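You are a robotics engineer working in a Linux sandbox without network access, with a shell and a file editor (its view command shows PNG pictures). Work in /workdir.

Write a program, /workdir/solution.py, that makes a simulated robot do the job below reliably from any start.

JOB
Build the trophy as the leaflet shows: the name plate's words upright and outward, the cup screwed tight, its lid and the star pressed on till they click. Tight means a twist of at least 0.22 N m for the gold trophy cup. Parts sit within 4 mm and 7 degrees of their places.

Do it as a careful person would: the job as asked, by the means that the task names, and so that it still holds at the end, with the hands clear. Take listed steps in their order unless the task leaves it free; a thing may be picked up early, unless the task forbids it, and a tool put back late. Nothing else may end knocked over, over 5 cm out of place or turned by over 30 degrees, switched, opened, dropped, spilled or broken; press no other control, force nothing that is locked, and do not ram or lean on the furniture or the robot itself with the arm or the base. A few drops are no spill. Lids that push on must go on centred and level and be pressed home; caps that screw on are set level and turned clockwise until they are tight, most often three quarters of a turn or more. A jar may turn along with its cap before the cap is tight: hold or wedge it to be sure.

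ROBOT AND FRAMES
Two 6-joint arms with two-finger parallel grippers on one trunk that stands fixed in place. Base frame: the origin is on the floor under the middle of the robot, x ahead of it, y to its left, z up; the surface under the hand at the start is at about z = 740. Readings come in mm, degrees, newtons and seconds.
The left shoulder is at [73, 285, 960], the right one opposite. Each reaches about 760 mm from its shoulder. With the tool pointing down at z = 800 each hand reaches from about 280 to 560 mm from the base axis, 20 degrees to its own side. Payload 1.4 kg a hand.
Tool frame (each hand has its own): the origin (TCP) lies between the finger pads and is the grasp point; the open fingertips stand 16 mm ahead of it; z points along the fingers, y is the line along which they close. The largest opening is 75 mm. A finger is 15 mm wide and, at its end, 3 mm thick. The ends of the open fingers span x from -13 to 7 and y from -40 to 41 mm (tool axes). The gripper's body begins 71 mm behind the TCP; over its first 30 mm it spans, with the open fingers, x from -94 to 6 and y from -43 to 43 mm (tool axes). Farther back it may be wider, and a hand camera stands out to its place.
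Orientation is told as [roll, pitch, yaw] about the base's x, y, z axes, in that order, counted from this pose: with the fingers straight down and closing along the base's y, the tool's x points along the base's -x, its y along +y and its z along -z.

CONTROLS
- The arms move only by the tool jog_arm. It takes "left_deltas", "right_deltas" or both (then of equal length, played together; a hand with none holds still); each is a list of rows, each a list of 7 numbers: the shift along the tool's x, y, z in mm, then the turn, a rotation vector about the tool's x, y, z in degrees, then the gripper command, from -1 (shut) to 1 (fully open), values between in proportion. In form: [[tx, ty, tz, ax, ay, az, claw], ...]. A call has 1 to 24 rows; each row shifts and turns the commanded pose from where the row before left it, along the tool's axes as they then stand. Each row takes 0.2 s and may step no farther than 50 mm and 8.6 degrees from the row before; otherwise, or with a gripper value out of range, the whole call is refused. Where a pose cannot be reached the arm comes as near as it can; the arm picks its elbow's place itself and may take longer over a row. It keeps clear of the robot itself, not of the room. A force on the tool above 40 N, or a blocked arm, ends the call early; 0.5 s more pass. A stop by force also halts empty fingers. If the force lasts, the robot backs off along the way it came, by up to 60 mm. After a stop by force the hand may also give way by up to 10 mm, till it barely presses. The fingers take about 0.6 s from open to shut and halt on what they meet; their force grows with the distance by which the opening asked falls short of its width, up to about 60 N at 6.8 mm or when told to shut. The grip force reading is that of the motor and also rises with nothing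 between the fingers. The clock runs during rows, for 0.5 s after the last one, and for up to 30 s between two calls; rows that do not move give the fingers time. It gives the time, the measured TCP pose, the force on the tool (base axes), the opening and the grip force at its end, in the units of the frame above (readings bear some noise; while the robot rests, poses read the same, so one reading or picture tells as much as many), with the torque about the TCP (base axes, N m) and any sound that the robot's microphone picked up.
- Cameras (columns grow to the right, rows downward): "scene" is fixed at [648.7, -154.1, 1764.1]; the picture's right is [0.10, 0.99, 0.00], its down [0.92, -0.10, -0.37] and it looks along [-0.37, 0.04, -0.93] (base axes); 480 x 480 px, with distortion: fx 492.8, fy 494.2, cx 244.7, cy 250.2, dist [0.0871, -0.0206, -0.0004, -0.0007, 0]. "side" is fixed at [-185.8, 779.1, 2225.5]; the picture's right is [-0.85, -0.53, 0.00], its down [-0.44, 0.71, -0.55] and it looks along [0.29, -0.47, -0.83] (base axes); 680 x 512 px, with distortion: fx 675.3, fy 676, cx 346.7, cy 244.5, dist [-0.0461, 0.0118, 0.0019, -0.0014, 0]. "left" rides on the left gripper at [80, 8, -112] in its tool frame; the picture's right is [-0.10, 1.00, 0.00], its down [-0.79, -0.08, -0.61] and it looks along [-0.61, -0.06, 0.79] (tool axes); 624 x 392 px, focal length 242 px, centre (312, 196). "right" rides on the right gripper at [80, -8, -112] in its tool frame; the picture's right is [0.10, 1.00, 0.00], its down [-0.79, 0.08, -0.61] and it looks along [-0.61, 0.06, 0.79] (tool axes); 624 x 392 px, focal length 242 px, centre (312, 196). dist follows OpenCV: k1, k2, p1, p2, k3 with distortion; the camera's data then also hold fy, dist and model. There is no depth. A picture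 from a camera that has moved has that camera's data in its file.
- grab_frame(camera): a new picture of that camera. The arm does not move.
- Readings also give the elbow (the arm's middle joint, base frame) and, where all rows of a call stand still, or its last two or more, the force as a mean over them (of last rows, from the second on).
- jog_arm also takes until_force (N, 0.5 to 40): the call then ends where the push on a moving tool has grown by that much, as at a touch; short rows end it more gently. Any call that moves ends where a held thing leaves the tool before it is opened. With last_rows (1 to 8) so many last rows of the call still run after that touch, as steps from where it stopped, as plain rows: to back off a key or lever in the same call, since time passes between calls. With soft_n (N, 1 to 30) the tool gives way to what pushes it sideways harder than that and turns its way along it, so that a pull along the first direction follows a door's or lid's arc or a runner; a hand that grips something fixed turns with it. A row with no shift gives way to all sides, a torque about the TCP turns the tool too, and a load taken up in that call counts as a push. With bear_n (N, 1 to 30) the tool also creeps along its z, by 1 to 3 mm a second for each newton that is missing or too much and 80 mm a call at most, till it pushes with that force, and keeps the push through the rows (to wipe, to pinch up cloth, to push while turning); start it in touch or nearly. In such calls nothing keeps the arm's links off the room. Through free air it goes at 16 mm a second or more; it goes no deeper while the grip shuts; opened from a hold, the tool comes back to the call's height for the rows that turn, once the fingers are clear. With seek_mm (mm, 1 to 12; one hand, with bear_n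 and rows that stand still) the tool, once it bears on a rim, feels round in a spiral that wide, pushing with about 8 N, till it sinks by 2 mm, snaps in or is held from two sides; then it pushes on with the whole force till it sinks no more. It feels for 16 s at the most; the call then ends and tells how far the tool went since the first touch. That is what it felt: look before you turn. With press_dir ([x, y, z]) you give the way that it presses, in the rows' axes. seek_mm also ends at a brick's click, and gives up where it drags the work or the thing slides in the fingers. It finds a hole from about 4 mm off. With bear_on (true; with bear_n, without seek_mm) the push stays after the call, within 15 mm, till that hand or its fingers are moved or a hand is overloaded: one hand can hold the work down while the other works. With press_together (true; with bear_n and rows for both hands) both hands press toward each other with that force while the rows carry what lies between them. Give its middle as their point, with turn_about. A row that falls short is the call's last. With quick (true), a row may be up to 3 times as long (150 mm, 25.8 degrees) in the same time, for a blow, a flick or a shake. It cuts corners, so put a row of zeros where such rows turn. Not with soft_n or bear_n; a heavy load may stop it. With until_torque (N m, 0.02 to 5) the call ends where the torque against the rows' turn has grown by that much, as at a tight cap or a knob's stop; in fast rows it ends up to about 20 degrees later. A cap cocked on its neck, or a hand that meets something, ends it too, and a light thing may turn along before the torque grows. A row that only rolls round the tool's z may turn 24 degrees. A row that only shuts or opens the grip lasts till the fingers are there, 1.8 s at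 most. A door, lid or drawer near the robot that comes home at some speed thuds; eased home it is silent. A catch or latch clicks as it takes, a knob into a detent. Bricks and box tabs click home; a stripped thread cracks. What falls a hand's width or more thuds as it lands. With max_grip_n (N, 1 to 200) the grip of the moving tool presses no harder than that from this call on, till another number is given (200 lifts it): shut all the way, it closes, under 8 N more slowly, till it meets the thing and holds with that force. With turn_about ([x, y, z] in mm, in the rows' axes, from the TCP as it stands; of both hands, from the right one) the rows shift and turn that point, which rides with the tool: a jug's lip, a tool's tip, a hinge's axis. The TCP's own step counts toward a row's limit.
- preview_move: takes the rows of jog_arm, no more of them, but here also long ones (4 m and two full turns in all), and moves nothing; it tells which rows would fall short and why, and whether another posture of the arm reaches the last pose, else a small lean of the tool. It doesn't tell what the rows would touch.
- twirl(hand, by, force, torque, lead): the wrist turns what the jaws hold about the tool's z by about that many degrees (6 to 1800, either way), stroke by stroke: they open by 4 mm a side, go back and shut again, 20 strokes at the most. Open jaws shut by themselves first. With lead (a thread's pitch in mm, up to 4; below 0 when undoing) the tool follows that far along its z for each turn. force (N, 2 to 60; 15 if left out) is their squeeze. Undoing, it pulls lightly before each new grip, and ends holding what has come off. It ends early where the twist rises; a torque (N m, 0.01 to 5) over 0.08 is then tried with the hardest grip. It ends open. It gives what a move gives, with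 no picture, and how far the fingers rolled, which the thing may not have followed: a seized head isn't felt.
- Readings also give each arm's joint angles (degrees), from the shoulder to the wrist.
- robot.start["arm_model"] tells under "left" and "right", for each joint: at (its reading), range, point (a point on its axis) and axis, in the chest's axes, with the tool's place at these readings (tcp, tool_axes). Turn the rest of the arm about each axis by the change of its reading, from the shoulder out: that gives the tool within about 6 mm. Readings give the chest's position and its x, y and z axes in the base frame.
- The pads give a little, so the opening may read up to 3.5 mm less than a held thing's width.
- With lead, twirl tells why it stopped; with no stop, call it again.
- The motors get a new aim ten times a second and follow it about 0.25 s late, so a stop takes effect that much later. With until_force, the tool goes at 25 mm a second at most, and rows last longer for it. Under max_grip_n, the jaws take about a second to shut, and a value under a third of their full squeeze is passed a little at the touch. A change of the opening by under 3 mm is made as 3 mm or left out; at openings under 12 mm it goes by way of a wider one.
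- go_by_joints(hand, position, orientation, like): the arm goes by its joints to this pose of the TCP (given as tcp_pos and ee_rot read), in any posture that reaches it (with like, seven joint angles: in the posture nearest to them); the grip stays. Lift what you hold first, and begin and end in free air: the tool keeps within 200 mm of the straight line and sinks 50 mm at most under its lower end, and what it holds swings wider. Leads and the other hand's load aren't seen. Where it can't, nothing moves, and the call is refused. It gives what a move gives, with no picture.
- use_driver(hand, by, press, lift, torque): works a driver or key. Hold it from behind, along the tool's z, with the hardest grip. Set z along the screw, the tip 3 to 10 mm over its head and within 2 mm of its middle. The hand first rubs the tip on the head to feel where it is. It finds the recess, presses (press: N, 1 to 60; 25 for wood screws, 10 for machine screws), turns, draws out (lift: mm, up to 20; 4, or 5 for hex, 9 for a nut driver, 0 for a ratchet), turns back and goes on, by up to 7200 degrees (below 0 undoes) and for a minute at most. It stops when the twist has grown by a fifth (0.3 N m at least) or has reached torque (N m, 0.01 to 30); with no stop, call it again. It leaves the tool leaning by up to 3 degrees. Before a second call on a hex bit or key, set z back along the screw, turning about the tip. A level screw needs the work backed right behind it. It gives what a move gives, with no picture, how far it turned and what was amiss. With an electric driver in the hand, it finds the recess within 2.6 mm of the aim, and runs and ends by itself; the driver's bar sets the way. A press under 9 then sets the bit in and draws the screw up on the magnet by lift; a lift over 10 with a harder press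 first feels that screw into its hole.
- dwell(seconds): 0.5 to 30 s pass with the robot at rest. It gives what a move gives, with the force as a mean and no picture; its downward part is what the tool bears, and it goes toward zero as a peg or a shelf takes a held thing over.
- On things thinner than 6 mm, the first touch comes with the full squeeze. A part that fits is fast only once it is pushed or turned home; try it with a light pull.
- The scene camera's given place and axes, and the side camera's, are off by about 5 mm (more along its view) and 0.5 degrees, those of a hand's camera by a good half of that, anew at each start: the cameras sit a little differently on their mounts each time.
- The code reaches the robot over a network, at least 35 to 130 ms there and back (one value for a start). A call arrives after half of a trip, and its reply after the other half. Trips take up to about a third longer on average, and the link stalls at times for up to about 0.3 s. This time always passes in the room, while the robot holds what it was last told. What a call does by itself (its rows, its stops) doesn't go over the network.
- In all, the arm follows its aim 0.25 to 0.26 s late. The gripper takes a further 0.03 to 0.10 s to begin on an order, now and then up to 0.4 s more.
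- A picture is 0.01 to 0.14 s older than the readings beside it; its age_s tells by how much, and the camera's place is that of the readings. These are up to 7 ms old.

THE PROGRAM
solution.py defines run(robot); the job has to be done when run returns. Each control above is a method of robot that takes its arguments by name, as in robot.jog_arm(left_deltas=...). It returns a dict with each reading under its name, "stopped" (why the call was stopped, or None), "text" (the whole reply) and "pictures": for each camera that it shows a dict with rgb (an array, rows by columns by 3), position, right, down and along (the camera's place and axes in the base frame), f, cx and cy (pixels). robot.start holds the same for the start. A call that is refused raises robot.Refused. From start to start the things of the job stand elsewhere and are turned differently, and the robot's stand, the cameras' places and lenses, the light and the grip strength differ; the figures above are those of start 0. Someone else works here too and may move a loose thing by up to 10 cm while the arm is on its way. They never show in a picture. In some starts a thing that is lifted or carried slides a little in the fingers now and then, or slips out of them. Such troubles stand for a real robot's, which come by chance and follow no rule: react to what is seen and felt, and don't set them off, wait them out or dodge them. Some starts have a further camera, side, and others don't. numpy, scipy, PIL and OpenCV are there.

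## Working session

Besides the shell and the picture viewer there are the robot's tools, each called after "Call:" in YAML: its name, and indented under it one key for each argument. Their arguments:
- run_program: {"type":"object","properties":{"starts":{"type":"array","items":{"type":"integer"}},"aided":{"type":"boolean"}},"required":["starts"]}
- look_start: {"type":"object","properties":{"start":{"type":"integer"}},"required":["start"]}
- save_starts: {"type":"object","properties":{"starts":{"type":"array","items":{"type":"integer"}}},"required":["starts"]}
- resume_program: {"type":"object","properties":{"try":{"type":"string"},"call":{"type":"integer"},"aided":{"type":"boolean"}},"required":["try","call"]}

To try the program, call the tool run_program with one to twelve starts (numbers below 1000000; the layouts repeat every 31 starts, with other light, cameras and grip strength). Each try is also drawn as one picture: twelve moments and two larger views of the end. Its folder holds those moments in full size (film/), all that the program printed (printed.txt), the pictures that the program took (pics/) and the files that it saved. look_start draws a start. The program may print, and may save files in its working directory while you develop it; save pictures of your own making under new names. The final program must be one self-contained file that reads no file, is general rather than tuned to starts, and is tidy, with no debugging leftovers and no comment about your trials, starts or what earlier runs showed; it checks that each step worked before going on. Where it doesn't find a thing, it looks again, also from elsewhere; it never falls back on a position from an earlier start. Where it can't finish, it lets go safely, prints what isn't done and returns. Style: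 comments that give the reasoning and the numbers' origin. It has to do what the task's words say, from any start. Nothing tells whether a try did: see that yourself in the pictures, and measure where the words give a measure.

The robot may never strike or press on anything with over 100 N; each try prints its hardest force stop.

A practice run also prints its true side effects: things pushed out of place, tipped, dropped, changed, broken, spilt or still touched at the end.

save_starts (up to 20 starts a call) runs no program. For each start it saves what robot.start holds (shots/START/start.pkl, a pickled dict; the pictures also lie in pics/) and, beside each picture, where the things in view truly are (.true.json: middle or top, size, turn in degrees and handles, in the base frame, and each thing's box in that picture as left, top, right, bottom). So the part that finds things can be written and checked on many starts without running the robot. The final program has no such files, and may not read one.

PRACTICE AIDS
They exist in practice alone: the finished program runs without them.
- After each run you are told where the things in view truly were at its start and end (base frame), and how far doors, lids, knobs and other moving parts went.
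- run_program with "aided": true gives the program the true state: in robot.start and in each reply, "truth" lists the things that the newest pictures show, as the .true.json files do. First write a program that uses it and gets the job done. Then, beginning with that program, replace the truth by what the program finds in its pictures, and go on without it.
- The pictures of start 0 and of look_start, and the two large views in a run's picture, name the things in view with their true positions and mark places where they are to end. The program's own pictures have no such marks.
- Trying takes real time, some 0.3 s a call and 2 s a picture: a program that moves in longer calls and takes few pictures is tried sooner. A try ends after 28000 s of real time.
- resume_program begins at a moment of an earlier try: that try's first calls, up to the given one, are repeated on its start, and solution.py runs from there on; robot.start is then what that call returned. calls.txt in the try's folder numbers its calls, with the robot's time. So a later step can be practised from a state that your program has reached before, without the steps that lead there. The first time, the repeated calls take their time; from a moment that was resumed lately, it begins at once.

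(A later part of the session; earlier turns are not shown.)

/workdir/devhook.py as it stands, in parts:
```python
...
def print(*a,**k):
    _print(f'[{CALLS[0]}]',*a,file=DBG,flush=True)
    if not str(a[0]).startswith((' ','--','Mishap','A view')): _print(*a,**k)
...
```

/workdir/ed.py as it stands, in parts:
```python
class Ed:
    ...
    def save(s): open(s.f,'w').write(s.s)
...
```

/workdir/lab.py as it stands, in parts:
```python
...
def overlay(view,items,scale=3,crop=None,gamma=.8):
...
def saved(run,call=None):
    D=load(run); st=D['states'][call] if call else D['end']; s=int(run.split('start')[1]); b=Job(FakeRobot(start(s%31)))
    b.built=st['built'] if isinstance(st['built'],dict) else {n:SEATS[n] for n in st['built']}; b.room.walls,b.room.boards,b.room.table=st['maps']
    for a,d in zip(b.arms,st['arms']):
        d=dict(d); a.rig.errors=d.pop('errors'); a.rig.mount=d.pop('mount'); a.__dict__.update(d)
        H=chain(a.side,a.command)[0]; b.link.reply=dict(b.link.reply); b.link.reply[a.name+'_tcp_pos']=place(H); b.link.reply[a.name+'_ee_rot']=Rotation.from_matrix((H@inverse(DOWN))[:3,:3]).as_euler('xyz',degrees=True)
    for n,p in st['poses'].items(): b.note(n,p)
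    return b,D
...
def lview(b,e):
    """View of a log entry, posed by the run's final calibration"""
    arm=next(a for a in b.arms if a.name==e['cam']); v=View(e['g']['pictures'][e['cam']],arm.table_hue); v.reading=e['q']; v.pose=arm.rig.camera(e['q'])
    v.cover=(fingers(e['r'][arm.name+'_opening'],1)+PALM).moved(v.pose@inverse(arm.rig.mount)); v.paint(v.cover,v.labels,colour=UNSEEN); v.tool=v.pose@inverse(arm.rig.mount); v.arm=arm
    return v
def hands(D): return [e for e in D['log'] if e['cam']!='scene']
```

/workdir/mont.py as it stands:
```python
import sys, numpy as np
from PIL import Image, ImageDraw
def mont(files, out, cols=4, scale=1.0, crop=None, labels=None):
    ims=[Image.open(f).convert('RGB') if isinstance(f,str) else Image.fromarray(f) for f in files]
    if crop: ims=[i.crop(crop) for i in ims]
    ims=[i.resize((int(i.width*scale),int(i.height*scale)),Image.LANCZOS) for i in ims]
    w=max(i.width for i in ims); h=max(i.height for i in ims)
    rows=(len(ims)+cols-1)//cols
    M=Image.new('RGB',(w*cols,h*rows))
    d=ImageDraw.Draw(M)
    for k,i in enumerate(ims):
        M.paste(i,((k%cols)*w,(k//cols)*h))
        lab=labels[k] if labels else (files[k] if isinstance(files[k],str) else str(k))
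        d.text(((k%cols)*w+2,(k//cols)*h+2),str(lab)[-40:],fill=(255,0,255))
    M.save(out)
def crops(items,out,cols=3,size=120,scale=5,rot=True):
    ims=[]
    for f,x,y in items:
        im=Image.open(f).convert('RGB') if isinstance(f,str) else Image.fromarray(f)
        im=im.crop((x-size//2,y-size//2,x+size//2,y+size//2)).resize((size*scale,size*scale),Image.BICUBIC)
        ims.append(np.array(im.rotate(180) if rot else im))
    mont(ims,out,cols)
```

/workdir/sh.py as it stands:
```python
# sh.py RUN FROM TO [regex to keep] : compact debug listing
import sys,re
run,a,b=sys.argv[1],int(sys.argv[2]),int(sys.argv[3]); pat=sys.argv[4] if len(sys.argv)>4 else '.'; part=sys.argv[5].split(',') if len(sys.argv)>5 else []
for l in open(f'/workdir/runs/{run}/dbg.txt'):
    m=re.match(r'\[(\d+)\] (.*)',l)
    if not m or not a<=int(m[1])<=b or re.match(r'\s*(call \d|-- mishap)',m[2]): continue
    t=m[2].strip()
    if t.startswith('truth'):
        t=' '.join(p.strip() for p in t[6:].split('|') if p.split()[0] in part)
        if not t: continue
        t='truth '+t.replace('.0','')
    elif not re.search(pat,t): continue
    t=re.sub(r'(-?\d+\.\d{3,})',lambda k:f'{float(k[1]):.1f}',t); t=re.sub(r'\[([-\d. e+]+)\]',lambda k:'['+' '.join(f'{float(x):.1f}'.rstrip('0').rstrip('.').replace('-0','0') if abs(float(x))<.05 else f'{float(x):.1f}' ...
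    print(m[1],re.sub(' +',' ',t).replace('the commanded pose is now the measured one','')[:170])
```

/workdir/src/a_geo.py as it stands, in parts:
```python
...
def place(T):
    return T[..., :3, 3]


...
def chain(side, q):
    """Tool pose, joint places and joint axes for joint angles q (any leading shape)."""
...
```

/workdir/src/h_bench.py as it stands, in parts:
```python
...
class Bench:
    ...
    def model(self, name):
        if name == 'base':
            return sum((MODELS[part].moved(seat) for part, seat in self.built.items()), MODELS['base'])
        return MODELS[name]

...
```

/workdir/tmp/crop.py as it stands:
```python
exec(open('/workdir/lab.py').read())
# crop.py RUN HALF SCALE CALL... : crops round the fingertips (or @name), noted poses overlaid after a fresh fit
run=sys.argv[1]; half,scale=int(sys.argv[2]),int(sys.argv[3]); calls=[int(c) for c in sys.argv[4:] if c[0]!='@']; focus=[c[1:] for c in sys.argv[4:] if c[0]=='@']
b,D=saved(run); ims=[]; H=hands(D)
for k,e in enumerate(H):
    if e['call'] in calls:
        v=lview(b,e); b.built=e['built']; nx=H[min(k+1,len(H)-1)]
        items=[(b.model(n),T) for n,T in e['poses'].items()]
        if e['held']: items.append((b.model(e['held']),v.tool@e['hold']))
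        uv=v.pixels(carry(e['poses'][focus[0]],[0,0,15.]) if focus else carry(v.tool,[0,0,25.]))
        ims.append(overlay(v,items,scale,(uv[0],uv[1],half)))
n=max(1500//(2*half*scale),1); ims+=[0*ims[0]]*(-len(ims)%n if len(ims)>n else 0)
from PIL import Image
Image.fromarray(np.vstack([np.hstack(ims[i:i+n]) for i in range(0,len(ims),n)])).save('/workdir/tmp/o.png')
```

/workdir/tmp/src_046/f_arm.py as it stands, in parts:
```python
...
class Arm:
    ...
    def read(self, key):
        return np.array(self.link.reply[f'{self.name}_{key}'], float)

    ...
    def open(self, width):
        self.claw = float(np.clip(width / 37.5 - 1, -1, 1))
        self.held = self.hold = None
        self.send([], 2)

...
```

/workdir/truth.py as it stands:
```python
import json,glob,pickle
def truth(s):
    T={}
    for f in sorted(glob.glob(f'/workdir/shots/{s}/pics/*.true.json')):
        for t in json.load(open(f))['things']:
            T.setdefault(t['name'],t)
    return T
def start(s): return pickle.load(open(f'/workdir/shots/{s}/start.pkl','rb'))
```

```bash
cd /workdir && python sh.py 048_start12 181 275 '^(?!sight (?!col|base))' column | head -36; python sh.py 048_start12 1050 1105 'Mis|>' column,base | tail -8
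```

```text
181 sight base 0.76 0.6 [-0.3 -0.3 2.5] [0.1 0.1 -0.2]
181 seated dish 0.83 0.84 76 0.83 [0.3 0.1 2.2]
181 -- dish put on call 181 clock 345.3 cpu 43
181 move column left 0.2 [240 60 740] -60.0 5.0
185 sight column 0.78 0.82 [-4.3 -0.1 -1.1] [0.1 0 0]
189 shut column 38.6 [-1.8 0.5 -2.4] [-0.1 0.2 -0.1]
191 hold column 0.74 0.81 [0.5 0 -1] [0 -0.3 0] 38.6
194 hold column 0.73 0.81 [0 0 0.1] [0 0.1 0] 38.6
200 sight column 0.71 0.79 [2 -1.3 2] [0 0 0]
200 bring column right 0.2 10 262
204 sight column 0.79 0.81 [-0.4 3.4 3.3] [0 -0.1 0]
209 shut column 38.9 [-0.4 -0.6 -2] [-0.1 0.1 0.1]
211 hold column 0.67 0.76 [0.8 0.1 -1.5] [0 0.1 0] 38.9
214 fits [(0.51, 1), (0.49, 7), (0.49, -6), (0.42, 15), (0.49, -15), (0.38, 24), (0.49, -24), (0.4, 39), (0.5, -33), (0.38, 46), (0.46, -46)]
214 hold column 0.41 0.51 [1.1 -0.3 -2.7] [0 0.6 0] 38.6
214 sight base 0.74 0.79 [1.5 0.8 -0.2] [0.1 0.1 0.1]
219 fits [(0.5, 1), (0.46, 5), (0.48, -5), (0.41, 15), (0.46, -15), (0.36, 23), (0.45, -24), (0.37, 32), (0.48, -34), (0.34, 44), (0.44, -47)]
219 hold column 0.4 0.5 [0.5 0 -1.3] [-0.1 0.8 0] 38.6
219 Mishap: the column is not in the fingers as it should be.
219 thread>bring>over>locate>observe
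220 truth column [263, -128, 929] y67 t1
229 sight base 0.68 0.69 [-0.8 -3.3 2.6] [0 0.1 -0.2]
233 stock ['star'] {}
235 bring column right 0.2 10 261
238 fits [(0.48, 1), (0.48, 6), (0.48, -8), (0.41, 14), (0.49, -15), (0.37, 21), (0.48, -25), (0.37, 32), (0.47, -34), (0.34, 46), (0.46, -46)]
238 hold column 0.43 0.49 [-16.8 -1.5 -0.8] [0.1 -15.3 0] 38.6
238 sight base 0.72 0.78 [0.9 3.4 -0.1] [0.1 0.1 0.2]
243 fits [(0.47, 1), (0.44, 7), (0.43, -7), (0.5, 16), (0.45, -15), (0.42, 26), (0.54, -23)]
243 hold column 0.58 0.54 [-19.2 3 -5] [0 -23 0] 38.6
243 sight base 0.67 0.67 [-3.4 -2.8 2.5] [0 0 0.2]
243 -- over column call 243 clock 456.6 cpu 47
245 hold column 0.57 0.5 [1.9 -0.2 1.3] [0.1 0.6 0] 38.1
245 sight base 0.58 0.58 [1 -0.3 -0.3] [0 0.1 0]
250 tap [-3.5 3.5] [-4.5 -0.5 22.8] [-7.9 -3.9 20.7] [4.9 5 14.8]
254 tap [-0.8 -1.5] [-4.9 -5.8 24.6] [-4.9 -5.8 23.5] [-2.3 -0.6 3.3]
258 tap [0.5 -0.2] [-3.3 -4 25.2] [-3.2 -4 23.6] [-1.4 -0.2 5.4]
1094 Mishap: the column does not go in.
1094 thread>find_hole
1095 truth base [352, -207, 824] y152 t0 column [345, -202, 836] y153 t7
1102 Mishap: the right arm stopped: stopped in row 10 (right hand): the held thing left the tool; .
1105 truth base [352, -207, 824] y152 t0
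1105 experiment>attempt Trouble('too many mishaps')
```

```bash
cd /workdir && python tmp/crop.py 048_start12 95 2 211 214 219 243 && cp tmp/o.png tmp/o1.png && python tmp/crop.py 048_start16 95 2 139 152 165 176 && python -c "
from PIL import Image; import numpy as np
a,b=[np.array(Image.open(f'/workdir/tmp/{n}.png')) for n in('o1','o')]; Image.fromarray(np.hstack([a,b])).save('/workdir/tmp/o.png')"; grep -i "reach" runs/048_start16/dbg.txt | head -2 | cut -c1-500; python - <<'E'
exec(open('/workdir/lab.py').read())
b,D=saved('048_start16')
for m in D['moves']:
    if 70<=m['call']<=90: print(m['call'],m['arm'],m['who'],m['q0'].round(),m['path'][-1].round(),m['q'].round(),place(chain(1,m['path'][-1])[0]).round())
E
```

```text
[73]    call 73 ["left hand out of reach, approached as far as the arm can: row 5 (row 5: the arm would meet the robot's body; short by 13.0 mm and 1.0 degrees)"]
[74] Mishap: the left arm stopped: left hand out of reach, approached as far as the arm can.
70 left line [ 29. -16. 148.  20.  88.   0.] [ 29. -14. 149.  17.  88.   0.] [ 29. -15. 149.  17.  88.   0.] [272. 178. 851.]
71 left press [ 29. -15. 149.  17.  88.   0.] [ 29. -15. 149.  17.  88.   0.] [ 29. -15. 149.  17.  88.   0.] [273. 177. 855.]
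74 left line [ 29. -15. 149.  17.  88.   0.] [ 28. -35. 139.  47.  88.  -0.] [ 29. -28. 145.  36.  88.   0.] [230. 202. 941.]
79 left line [ 29. -28. 145.  36.  88.   0.] [ 29. -34. 140.  46.  88.   0.] [ 29. -28. 145.  36.  88.   0.] [232. 201. 935.]
84 left line [ 29. -28. 145.  36.  88.   0.] [ 29. -34. 140.  46.  88.   0.] [ 29. -28. 144.  36.  88.   0.] [232. 201. 935.]
89 left line [ 29. -28. 145.  36.  88.   0.] [ 29. -34. 140.  46.  88.   0.] [ 29. -28. 145.  36.  88.   0.] [232. 201. 935.]Traceback (most recent call last):
  File "<string>", line 3, in <module>
    a,b=[np.array(Image.open(f'/workdir/tmp/{n}.png')) for n in('o1','o')]; Image.fromarray(np.hstack([a,b])).save('/workdir/tmp/o.png')
                                                                                            ~~~~~~~~~^^^^^^^
    return _nx.concatenate(arrs, 1, dtype=dtype, casting=casting)
           ~~~~~~~~~~~~~~~^^^^^^^^^^^^^^^^^^^^^^^^^^^^^^^^^^^^^^^
ValueError: all the input array dimensions except for the concatenation axis must match exactly, but along dimension 0, the array at index 0 has size 760 and the array at index 1 has size 380
```

View /workdir/tmp/o.png

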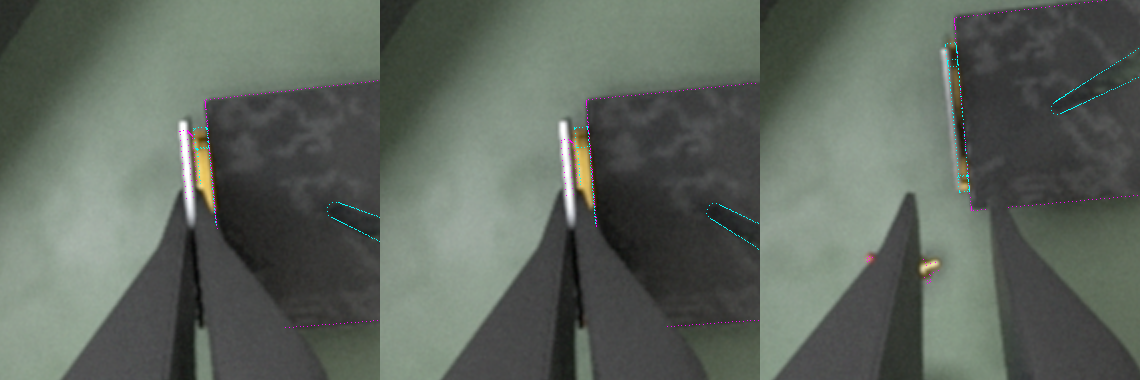

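View /workdir/tmp/o1.png

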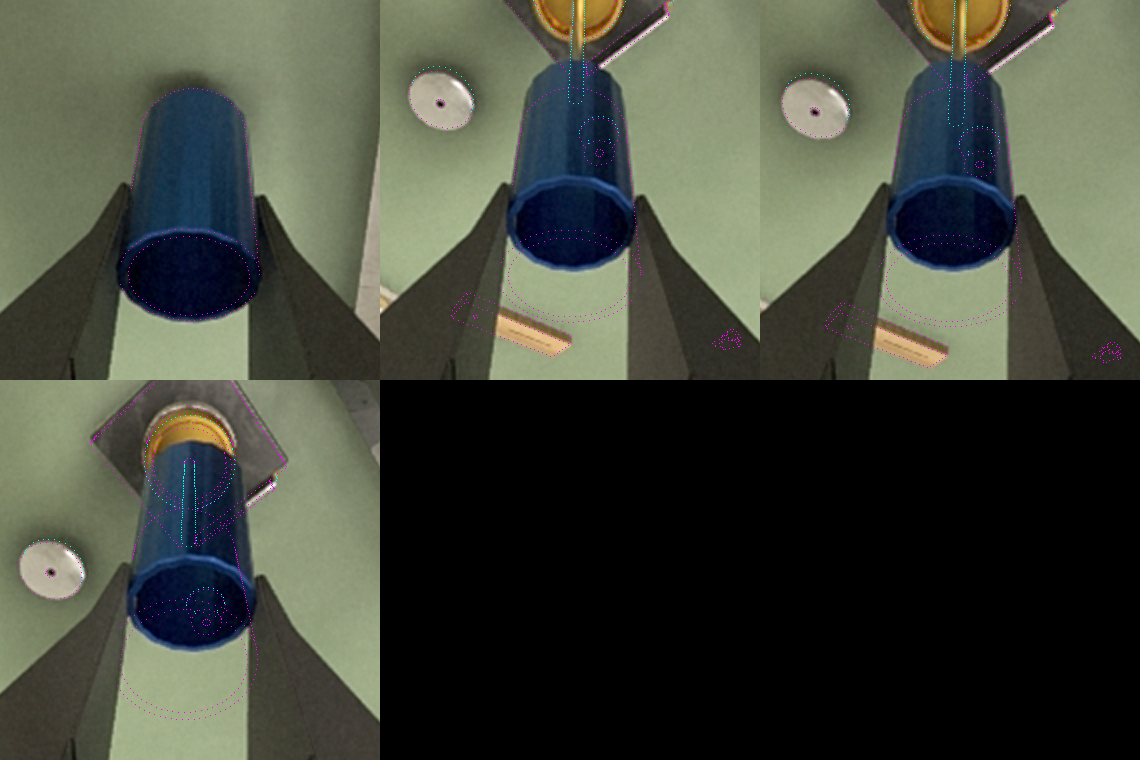

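```bash
cd /workdir && for s in 9 13; do echo == $s; python sh.py 048_start$s 520 900 'Mis|>|move|vault|shut|swivel|bring|heading' star,lid,base | head -$((s==9?30:5)); done | cut -c1-150
```

```text
== 9
555 heading -159.0
556 truth base [396, -374, 824] y-160 t0
575 heading -4.5
576 truth base [399, -385, 824] y85 t0
595 heading -13.5
596 truth base [394, -393, 824] y-14 t0
614 heading -97.0
615 truth base [396, -398, 824] y-97 t0
615 move lid right 2.1 [420 -120 740] 15.0 35.0
626 shut lid 0.0 [2.6 0.6 10.9] [0.1 0.1 -0.3]
628 Mishap: the fingers did not close on the lid as they should.
628 fit_lid>bring>relay>move>fetch>close_on
629 truth base [396, -398, 824] y-97 t0 lid [666, -157, 755] y167 t0 star [498, 219, 746] y-85 t95
648 heading -96.5
649 truth base [396, -398, 824] y-97 t0
649 move lid right 2.0 [420 -120 740] 15.0 35.0
660 shut lid 14.3 [-0.1 0.1 -1.8] [0.2 -0.5 0.5]
671 bring lid right 1.4 15 355
680 shut lid 14.2 [-0.9 -1.7 -0.8] [-0.2 0 0.3]
708 heading -96.5
709 truth base [396, -398, 824] y-97 t0
709 move star left 0.7 [408 -128.9 747.9] -164.5 85.0
720 shut star 35.1 [-2.4 0.4 3.8] [-0.1 -0.6 -0.9]
731 vault 7.8 [460 -40 740] 65.0
744 shut star 34.9 [-0.7 -1.6 5.4] [-0.2 0.3 1]
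759 swivel 12.0 [-2.1 0.1 12.6] [0 1 0] 34.9
760 Mishap: there is no way to move the star.
760 fit_star>bring>relay>move
761 truth base [396, -398, 824] y-97 t0 lid [398, -399, 967] y134 t0 star [449, -44, 795] y123 t13
779 heading -96.5
== 13
528 heading 119.0
529 truth base [355, -132, 824] y119 t0
529 Mishap: there is no way to move the star.
529 fit_star>right_star>move
530 truth base [355, -132, 824] y119 t0 lid [353, -133, 967] y-90 t0 star [677, 272, 746] y-20 t95
```

```bash
cd /workdir && for s in 10 11 15; do echo == $s; python sh.py 048_start$s 560 1300 'Mis|>|move s|vault|shut star|swivel|bring star|pressed |trimmed' star | grep -A100 -m1 "star" | sed 's/Mishap: the right arm stopped: stopped in//; s/(right hand): the held thing//; s/>line>_traced>follow>send//; s/>swing>_traced>follow>send//' | head -$((s==10?24:34)); done | cut -c1-120
```

```text
== 10
616 move star left 0.8 [378.6 -79 747.9] 45.5 110.0
626 shut star 35.0 [-0.3 1.5 0.6] [0 0 0]
637 vault 7.7 [400 40 740] 65.0
649 shut star 34.6 [-1 0.3 4] [-0.7 -0.3 0.9]
658 pressed [-0.2 4.2 -0.2] 64.2 [-1.4 0.2 13.4] [-0.1 1 -0.1] [0.7 -0.1 4.5] 7.5
662  row 6  left the tool; .
662 fit_star>right_star>vault
663 truth star [373, 12, 746] y161 t95
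684 move star left 1.6 [378.6 -79 747.9] 45.5 110.0
696 shut star 35.0 [-2.3 0.4 2.1] [0 0.3 -1.5]
706 vault 7.7 [400 40 740] 65.0
719 shut star 35.0 [0.4 0.1 3.8] [-0.2 0.3 -0.8]
728 pressed [0.7 -2.1 0.2] 63.5 [0.7 0.2 14.7] [0 1 0] [0 -0.2 4.7] 7.7
730  row 5  left the tool; .
730 fit_star>right_star>vault
731 truth star [390, 33, 754] y-34 t72
766 vault 10.2 [400 40 740] 65.0
771 Mishap: the star is not where it was.
771 fit_star>right_star>fetch>locate
772 truth star [390, 33, 754] y-34 t72
787 vault 13.5 [400 40 740] 65.0
792 Mishap: the star is not where it was.
792 fit_star>right_star>fetch>locate
793 truth star [390, 33, 754] y-34 t72
== 11
597 move star left 1.6 [230.9 67.3 747.9] 75.9 85.0
607 shut star 35.3 [-0.5 -1.6 4] [-0.1 0.1 1]
617 vault 7.8 [520 -440 740] 65.0
629 shut star 35.3 [-0.3 0.2 5.1] [0.3 0.2 1]
640 pressed [0.4 0.3 -2.2] 63.5 [-1.1 0.2 14.4] [0 1 0] [0.8 -0.2 5] 5.9
642 trimmed [-15.6 0.9 10.8] [-0.6 0.3 0]
646 swivel -28.6 [-4.2 -0.8 14.1] [0 1 -0.1] 35.3
646 Mishap: the right arm cannot reach that far.
646 fit_star>right_star>vault>travel
647 truth star [518, -430, 783] y65 t92
664 vault 22.3 [280 -320 740] 32.0
672  row 3  left the tool; .
672 fit_star>right_star>vault>shut>send
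673 truth star [259, -318, 746] y104 t95
707 move star right 1.9 [418.7 -350 747.9] 2.5 110.0
717 shut star 35.5 [-0.1 -0.2 4.8] [-0.3 -0.1 -0.8]
728 vault 7.7 [520 -440 740] 65.0
739 shut star 35.1 [-2.6 1.1 3.8] [0.4 0.5 -0.8]
748 pressed [-2.1 -0.7 -2] 63.6 [0.6 0.3 15.3] [0 1 0] [0.8 -0.5 5.1] 6.4
750  row 9  left the tool; .
750 fit_star>right_star>vault
751 truth star [502, -425, 746] y-90 t95
809 move star right 1.5 [418.7 -350 747.9] 2.5 95.0
818 shut star 35.5 [-0.2 -0.3 3.2] [0 0.1 1.2]
829 vault 7.7 [520 -440 740] 65.0
840 shut star 35.3 [-2.1 1.4 4.2] [-0.2 0.3 0.1]
849 pressed [-0.6 2.2 -1.9] 63.5 [-1.2 0.2 14.2] [-0.1 1 -0.1] [0 -0.3 5.6] 6.1
851  row 17  left the tool; .
851 fit_star>right_star>vault
852 truth star [503, -418, 746] y120 t95
870 move star right 1.8 [418.7 -350 747.9] 2.5 100.0
880 shut star 35.5 [-0.9 0.1 4.5] [0 0.1 -1.2]
890 vault 7.8 [520 -440 740] 65.0
901 shut star 35.3 [-1.2 0.5 4] [0.2 0.1 -1.3]
== 15
594 truth star [539, -316, 746] y157 t95
610 Mishap: the base is not where it was.
610 fit_lid>face_arm>read_heading
611 truth star [539, -316, 746] y157 t95
622 Mishap: the base is not where it was.
622 fit_lid>face_arm>read_heading
623 truth star [539, -316, 746] y157 t95
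634 Mishap: the base is not where it was.
634 fit_lid>face_arm>read_heading
635 truth star [539, -316, 746] y157 t95
646 Mishap: the base is not where it was.
646 fit_lid>face_arm>read_heading
647 truth star [539, -316, 746] y157 t95
779 Mishap: the lid does not go in.
779 fit_lid>find_hole
780 truth star [539, -316, 746] y157 t95
878 -- lid pressed on call 878 clock 1441.5 cpu 113
884 move star right 1.3 [406.1 -406.6 747.9] 152.5 95.0
894 shut star 35.2 [-2.5 1.1 1.8] [0.3 0.5 -0.1]
904 vault 6.3 [520 -400 740] 60.0
914 shut star 35.2 [-1.3 -0.7 5.7] [-0.1 0.1 0.1]
924 pressed [-2 -1.3 -3.1] 59.4 [-1.4 0.1 14.5] [0 1 0] [1 0 4.7] 7.3
927  row 5  left the tool; .
927 fit_star>right_star>vault
928 truth star [497, -403, 746] y47 t95
946 move star right 1.6 [418.7 -350 747.9] 2.5 100.0
956 shut star 35.2 [0 -1.1 3.9] [-0.3 0.3 -0.8]
967 vault 6.1 [520 -400 740] 60.0
978 shut star 34.8 [-1.9 1.3 4.8] [0.1 0.2 -0.1]
987 pressed [-1.6 3.8 -3.3] 58.1 [-2.4 0 13.8] [-0.1 1 -0.1] [-0.4 -0.3 5.2] 8.1
989  row 8  left the tool; .
989 fit_star>right_star>vault
990 truth star [507, -410, 746] y-69 t95
1008 move star right 1.7 [418.7 -350 747.9] 2.5 100.0
```

```bash
cd /workdir && python sh.py 048_start15 571 612 'sight base|foot|Mis' base | head -12;  python sh.py 048_start9 556 576 'sight base|foot|Mis' base | cut -c1-140 | head; cat > tmp/foot.py <<'E'
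exec(open('/workdir/lab.py').read())
from PIL import Image
ims=[]
for run,lo,hi in [('048_start15',572,582),('048_start9',568,575),('048_start16',612,640)]:
    b,D=saved(run); n=0
    if run.endswith('16'):
        lo=[int(l[1:l.index(']')]) for l in open(f'runs/{run}/dbg.txt') if 'screwed' in l][0]+1; hi=lo+10
    for e in hands(D):
        if lo<=e['call']<=hi and n<3:
            n+=1; v=lview(b,e); b.built=e['built']; ims.append(cv2.resize(overlay(v,[(b.model('base'),e['poses']['base'])],1),None,fx=.8,fy=.8,interpolation=cv2.INTER_AREA)); print(run,e['call'],place(v.pose).round(),place(e['poses']['base']).round())
    ims+=[0*ims[0]]*(3-n)
Image.fromarray(np.vstack([np.hstack(ims[i:i+3]) for i in (0,3,6)])).save('tmp/o.png')
E
python tmp/foot.py
```

```text
573 sight base 0.55 0.55 [-0.2 -3.4 -0.2] [0.1 0 -10.4]
573 foot [(2, 7), (8, 22), (12, 27), (16, 22), (98, 17), (102, 23), (182, 7), (190, 63), (195, 52), (278, 14), (282, 20), (289, 3)]
576 sight base 0.64 0.68 [-4.5 -0.3 0] [0 0.2 -3.7]
576 foot [(11, 27), (100, 39), (101, 37), (190, 48), (191, 48), (280, 50), (281, 49), (288, 6)]
577 truth base [335, -150, 824] y-170 t0
580 sight base 0.83 0.74 [0.4 -2.8 4.1] [0.2 0.5 -0.1]
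590 sight base 0.33 0.4 [4.1 2.2 0.6] [0.1 0 3.8]
590 sight base 0.33 0.4 [4.2 2.3 0.5] [0.1 0 3.5]
593 sight base 0.55 0.62 [2.5 0.9 -0.4] [0.1 0.1 1.2]
593 foot [(24, 7), (34, 42), (35, 43), (98, 4), (100, 6), (118, 20), (124, 48), (127, 35), (145, 1), (206, 13), (214, 55), (234, 3), (293, 2), (304, 45), (310, 12), (324, 4)]
593 Mishap: the base is not where it was.
594 truth base [340, -153, 824] y123 t0
556 truth base [396, -374, 824] y-160 t0
560 sight base 0.77 0.72 [0.8 -2.2 2.5] [0.2 0.2 -0.3]
572 sight base 0.47 0.58 [3.1 -9.3 -1.4] [-0.1 0 -1.6]
572 foot [(6, 5), (86, 64), (96, 12), (104, 7), (151, 1), (158, 3), (173, 15), (177, 22), (240, 7), (248, 9), (266, 52), (276, 5), (331, 3),
575 sight base 0.52 0.61 [-6 3.9 0.1] [-0.2 0.1 -2.7]
575 foot [(61, 4), (86, 87), (175, 77), (266, 60), (272, 7), (355, 106)]
576 truth base [399, -385, 824] y85 t0
048_start15 573 [ 165. -146. 1096.] [ 338. -143.  740.]
048_start15 576 [ 242. -301. 1096.] [ 338. -146.  740.]
048_start15 580 [ 313. -224. 1101.] [ 333. -146.  740.]
048_start9 572 [ 238. -262. 1101.] [ 402. -377.  740.]
048_start9 575 [ 190. -412. 1102.] [ 405. -387.  740.]
048_start16 625 [ 235.  300. 1101.] [281. 176. 740.]
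048_start16 628 [ 167.  151. 1101.] [282. 177. 740.]
048_start16 632 [ 193.  180. 1106.] [277. 180. 740.]
```

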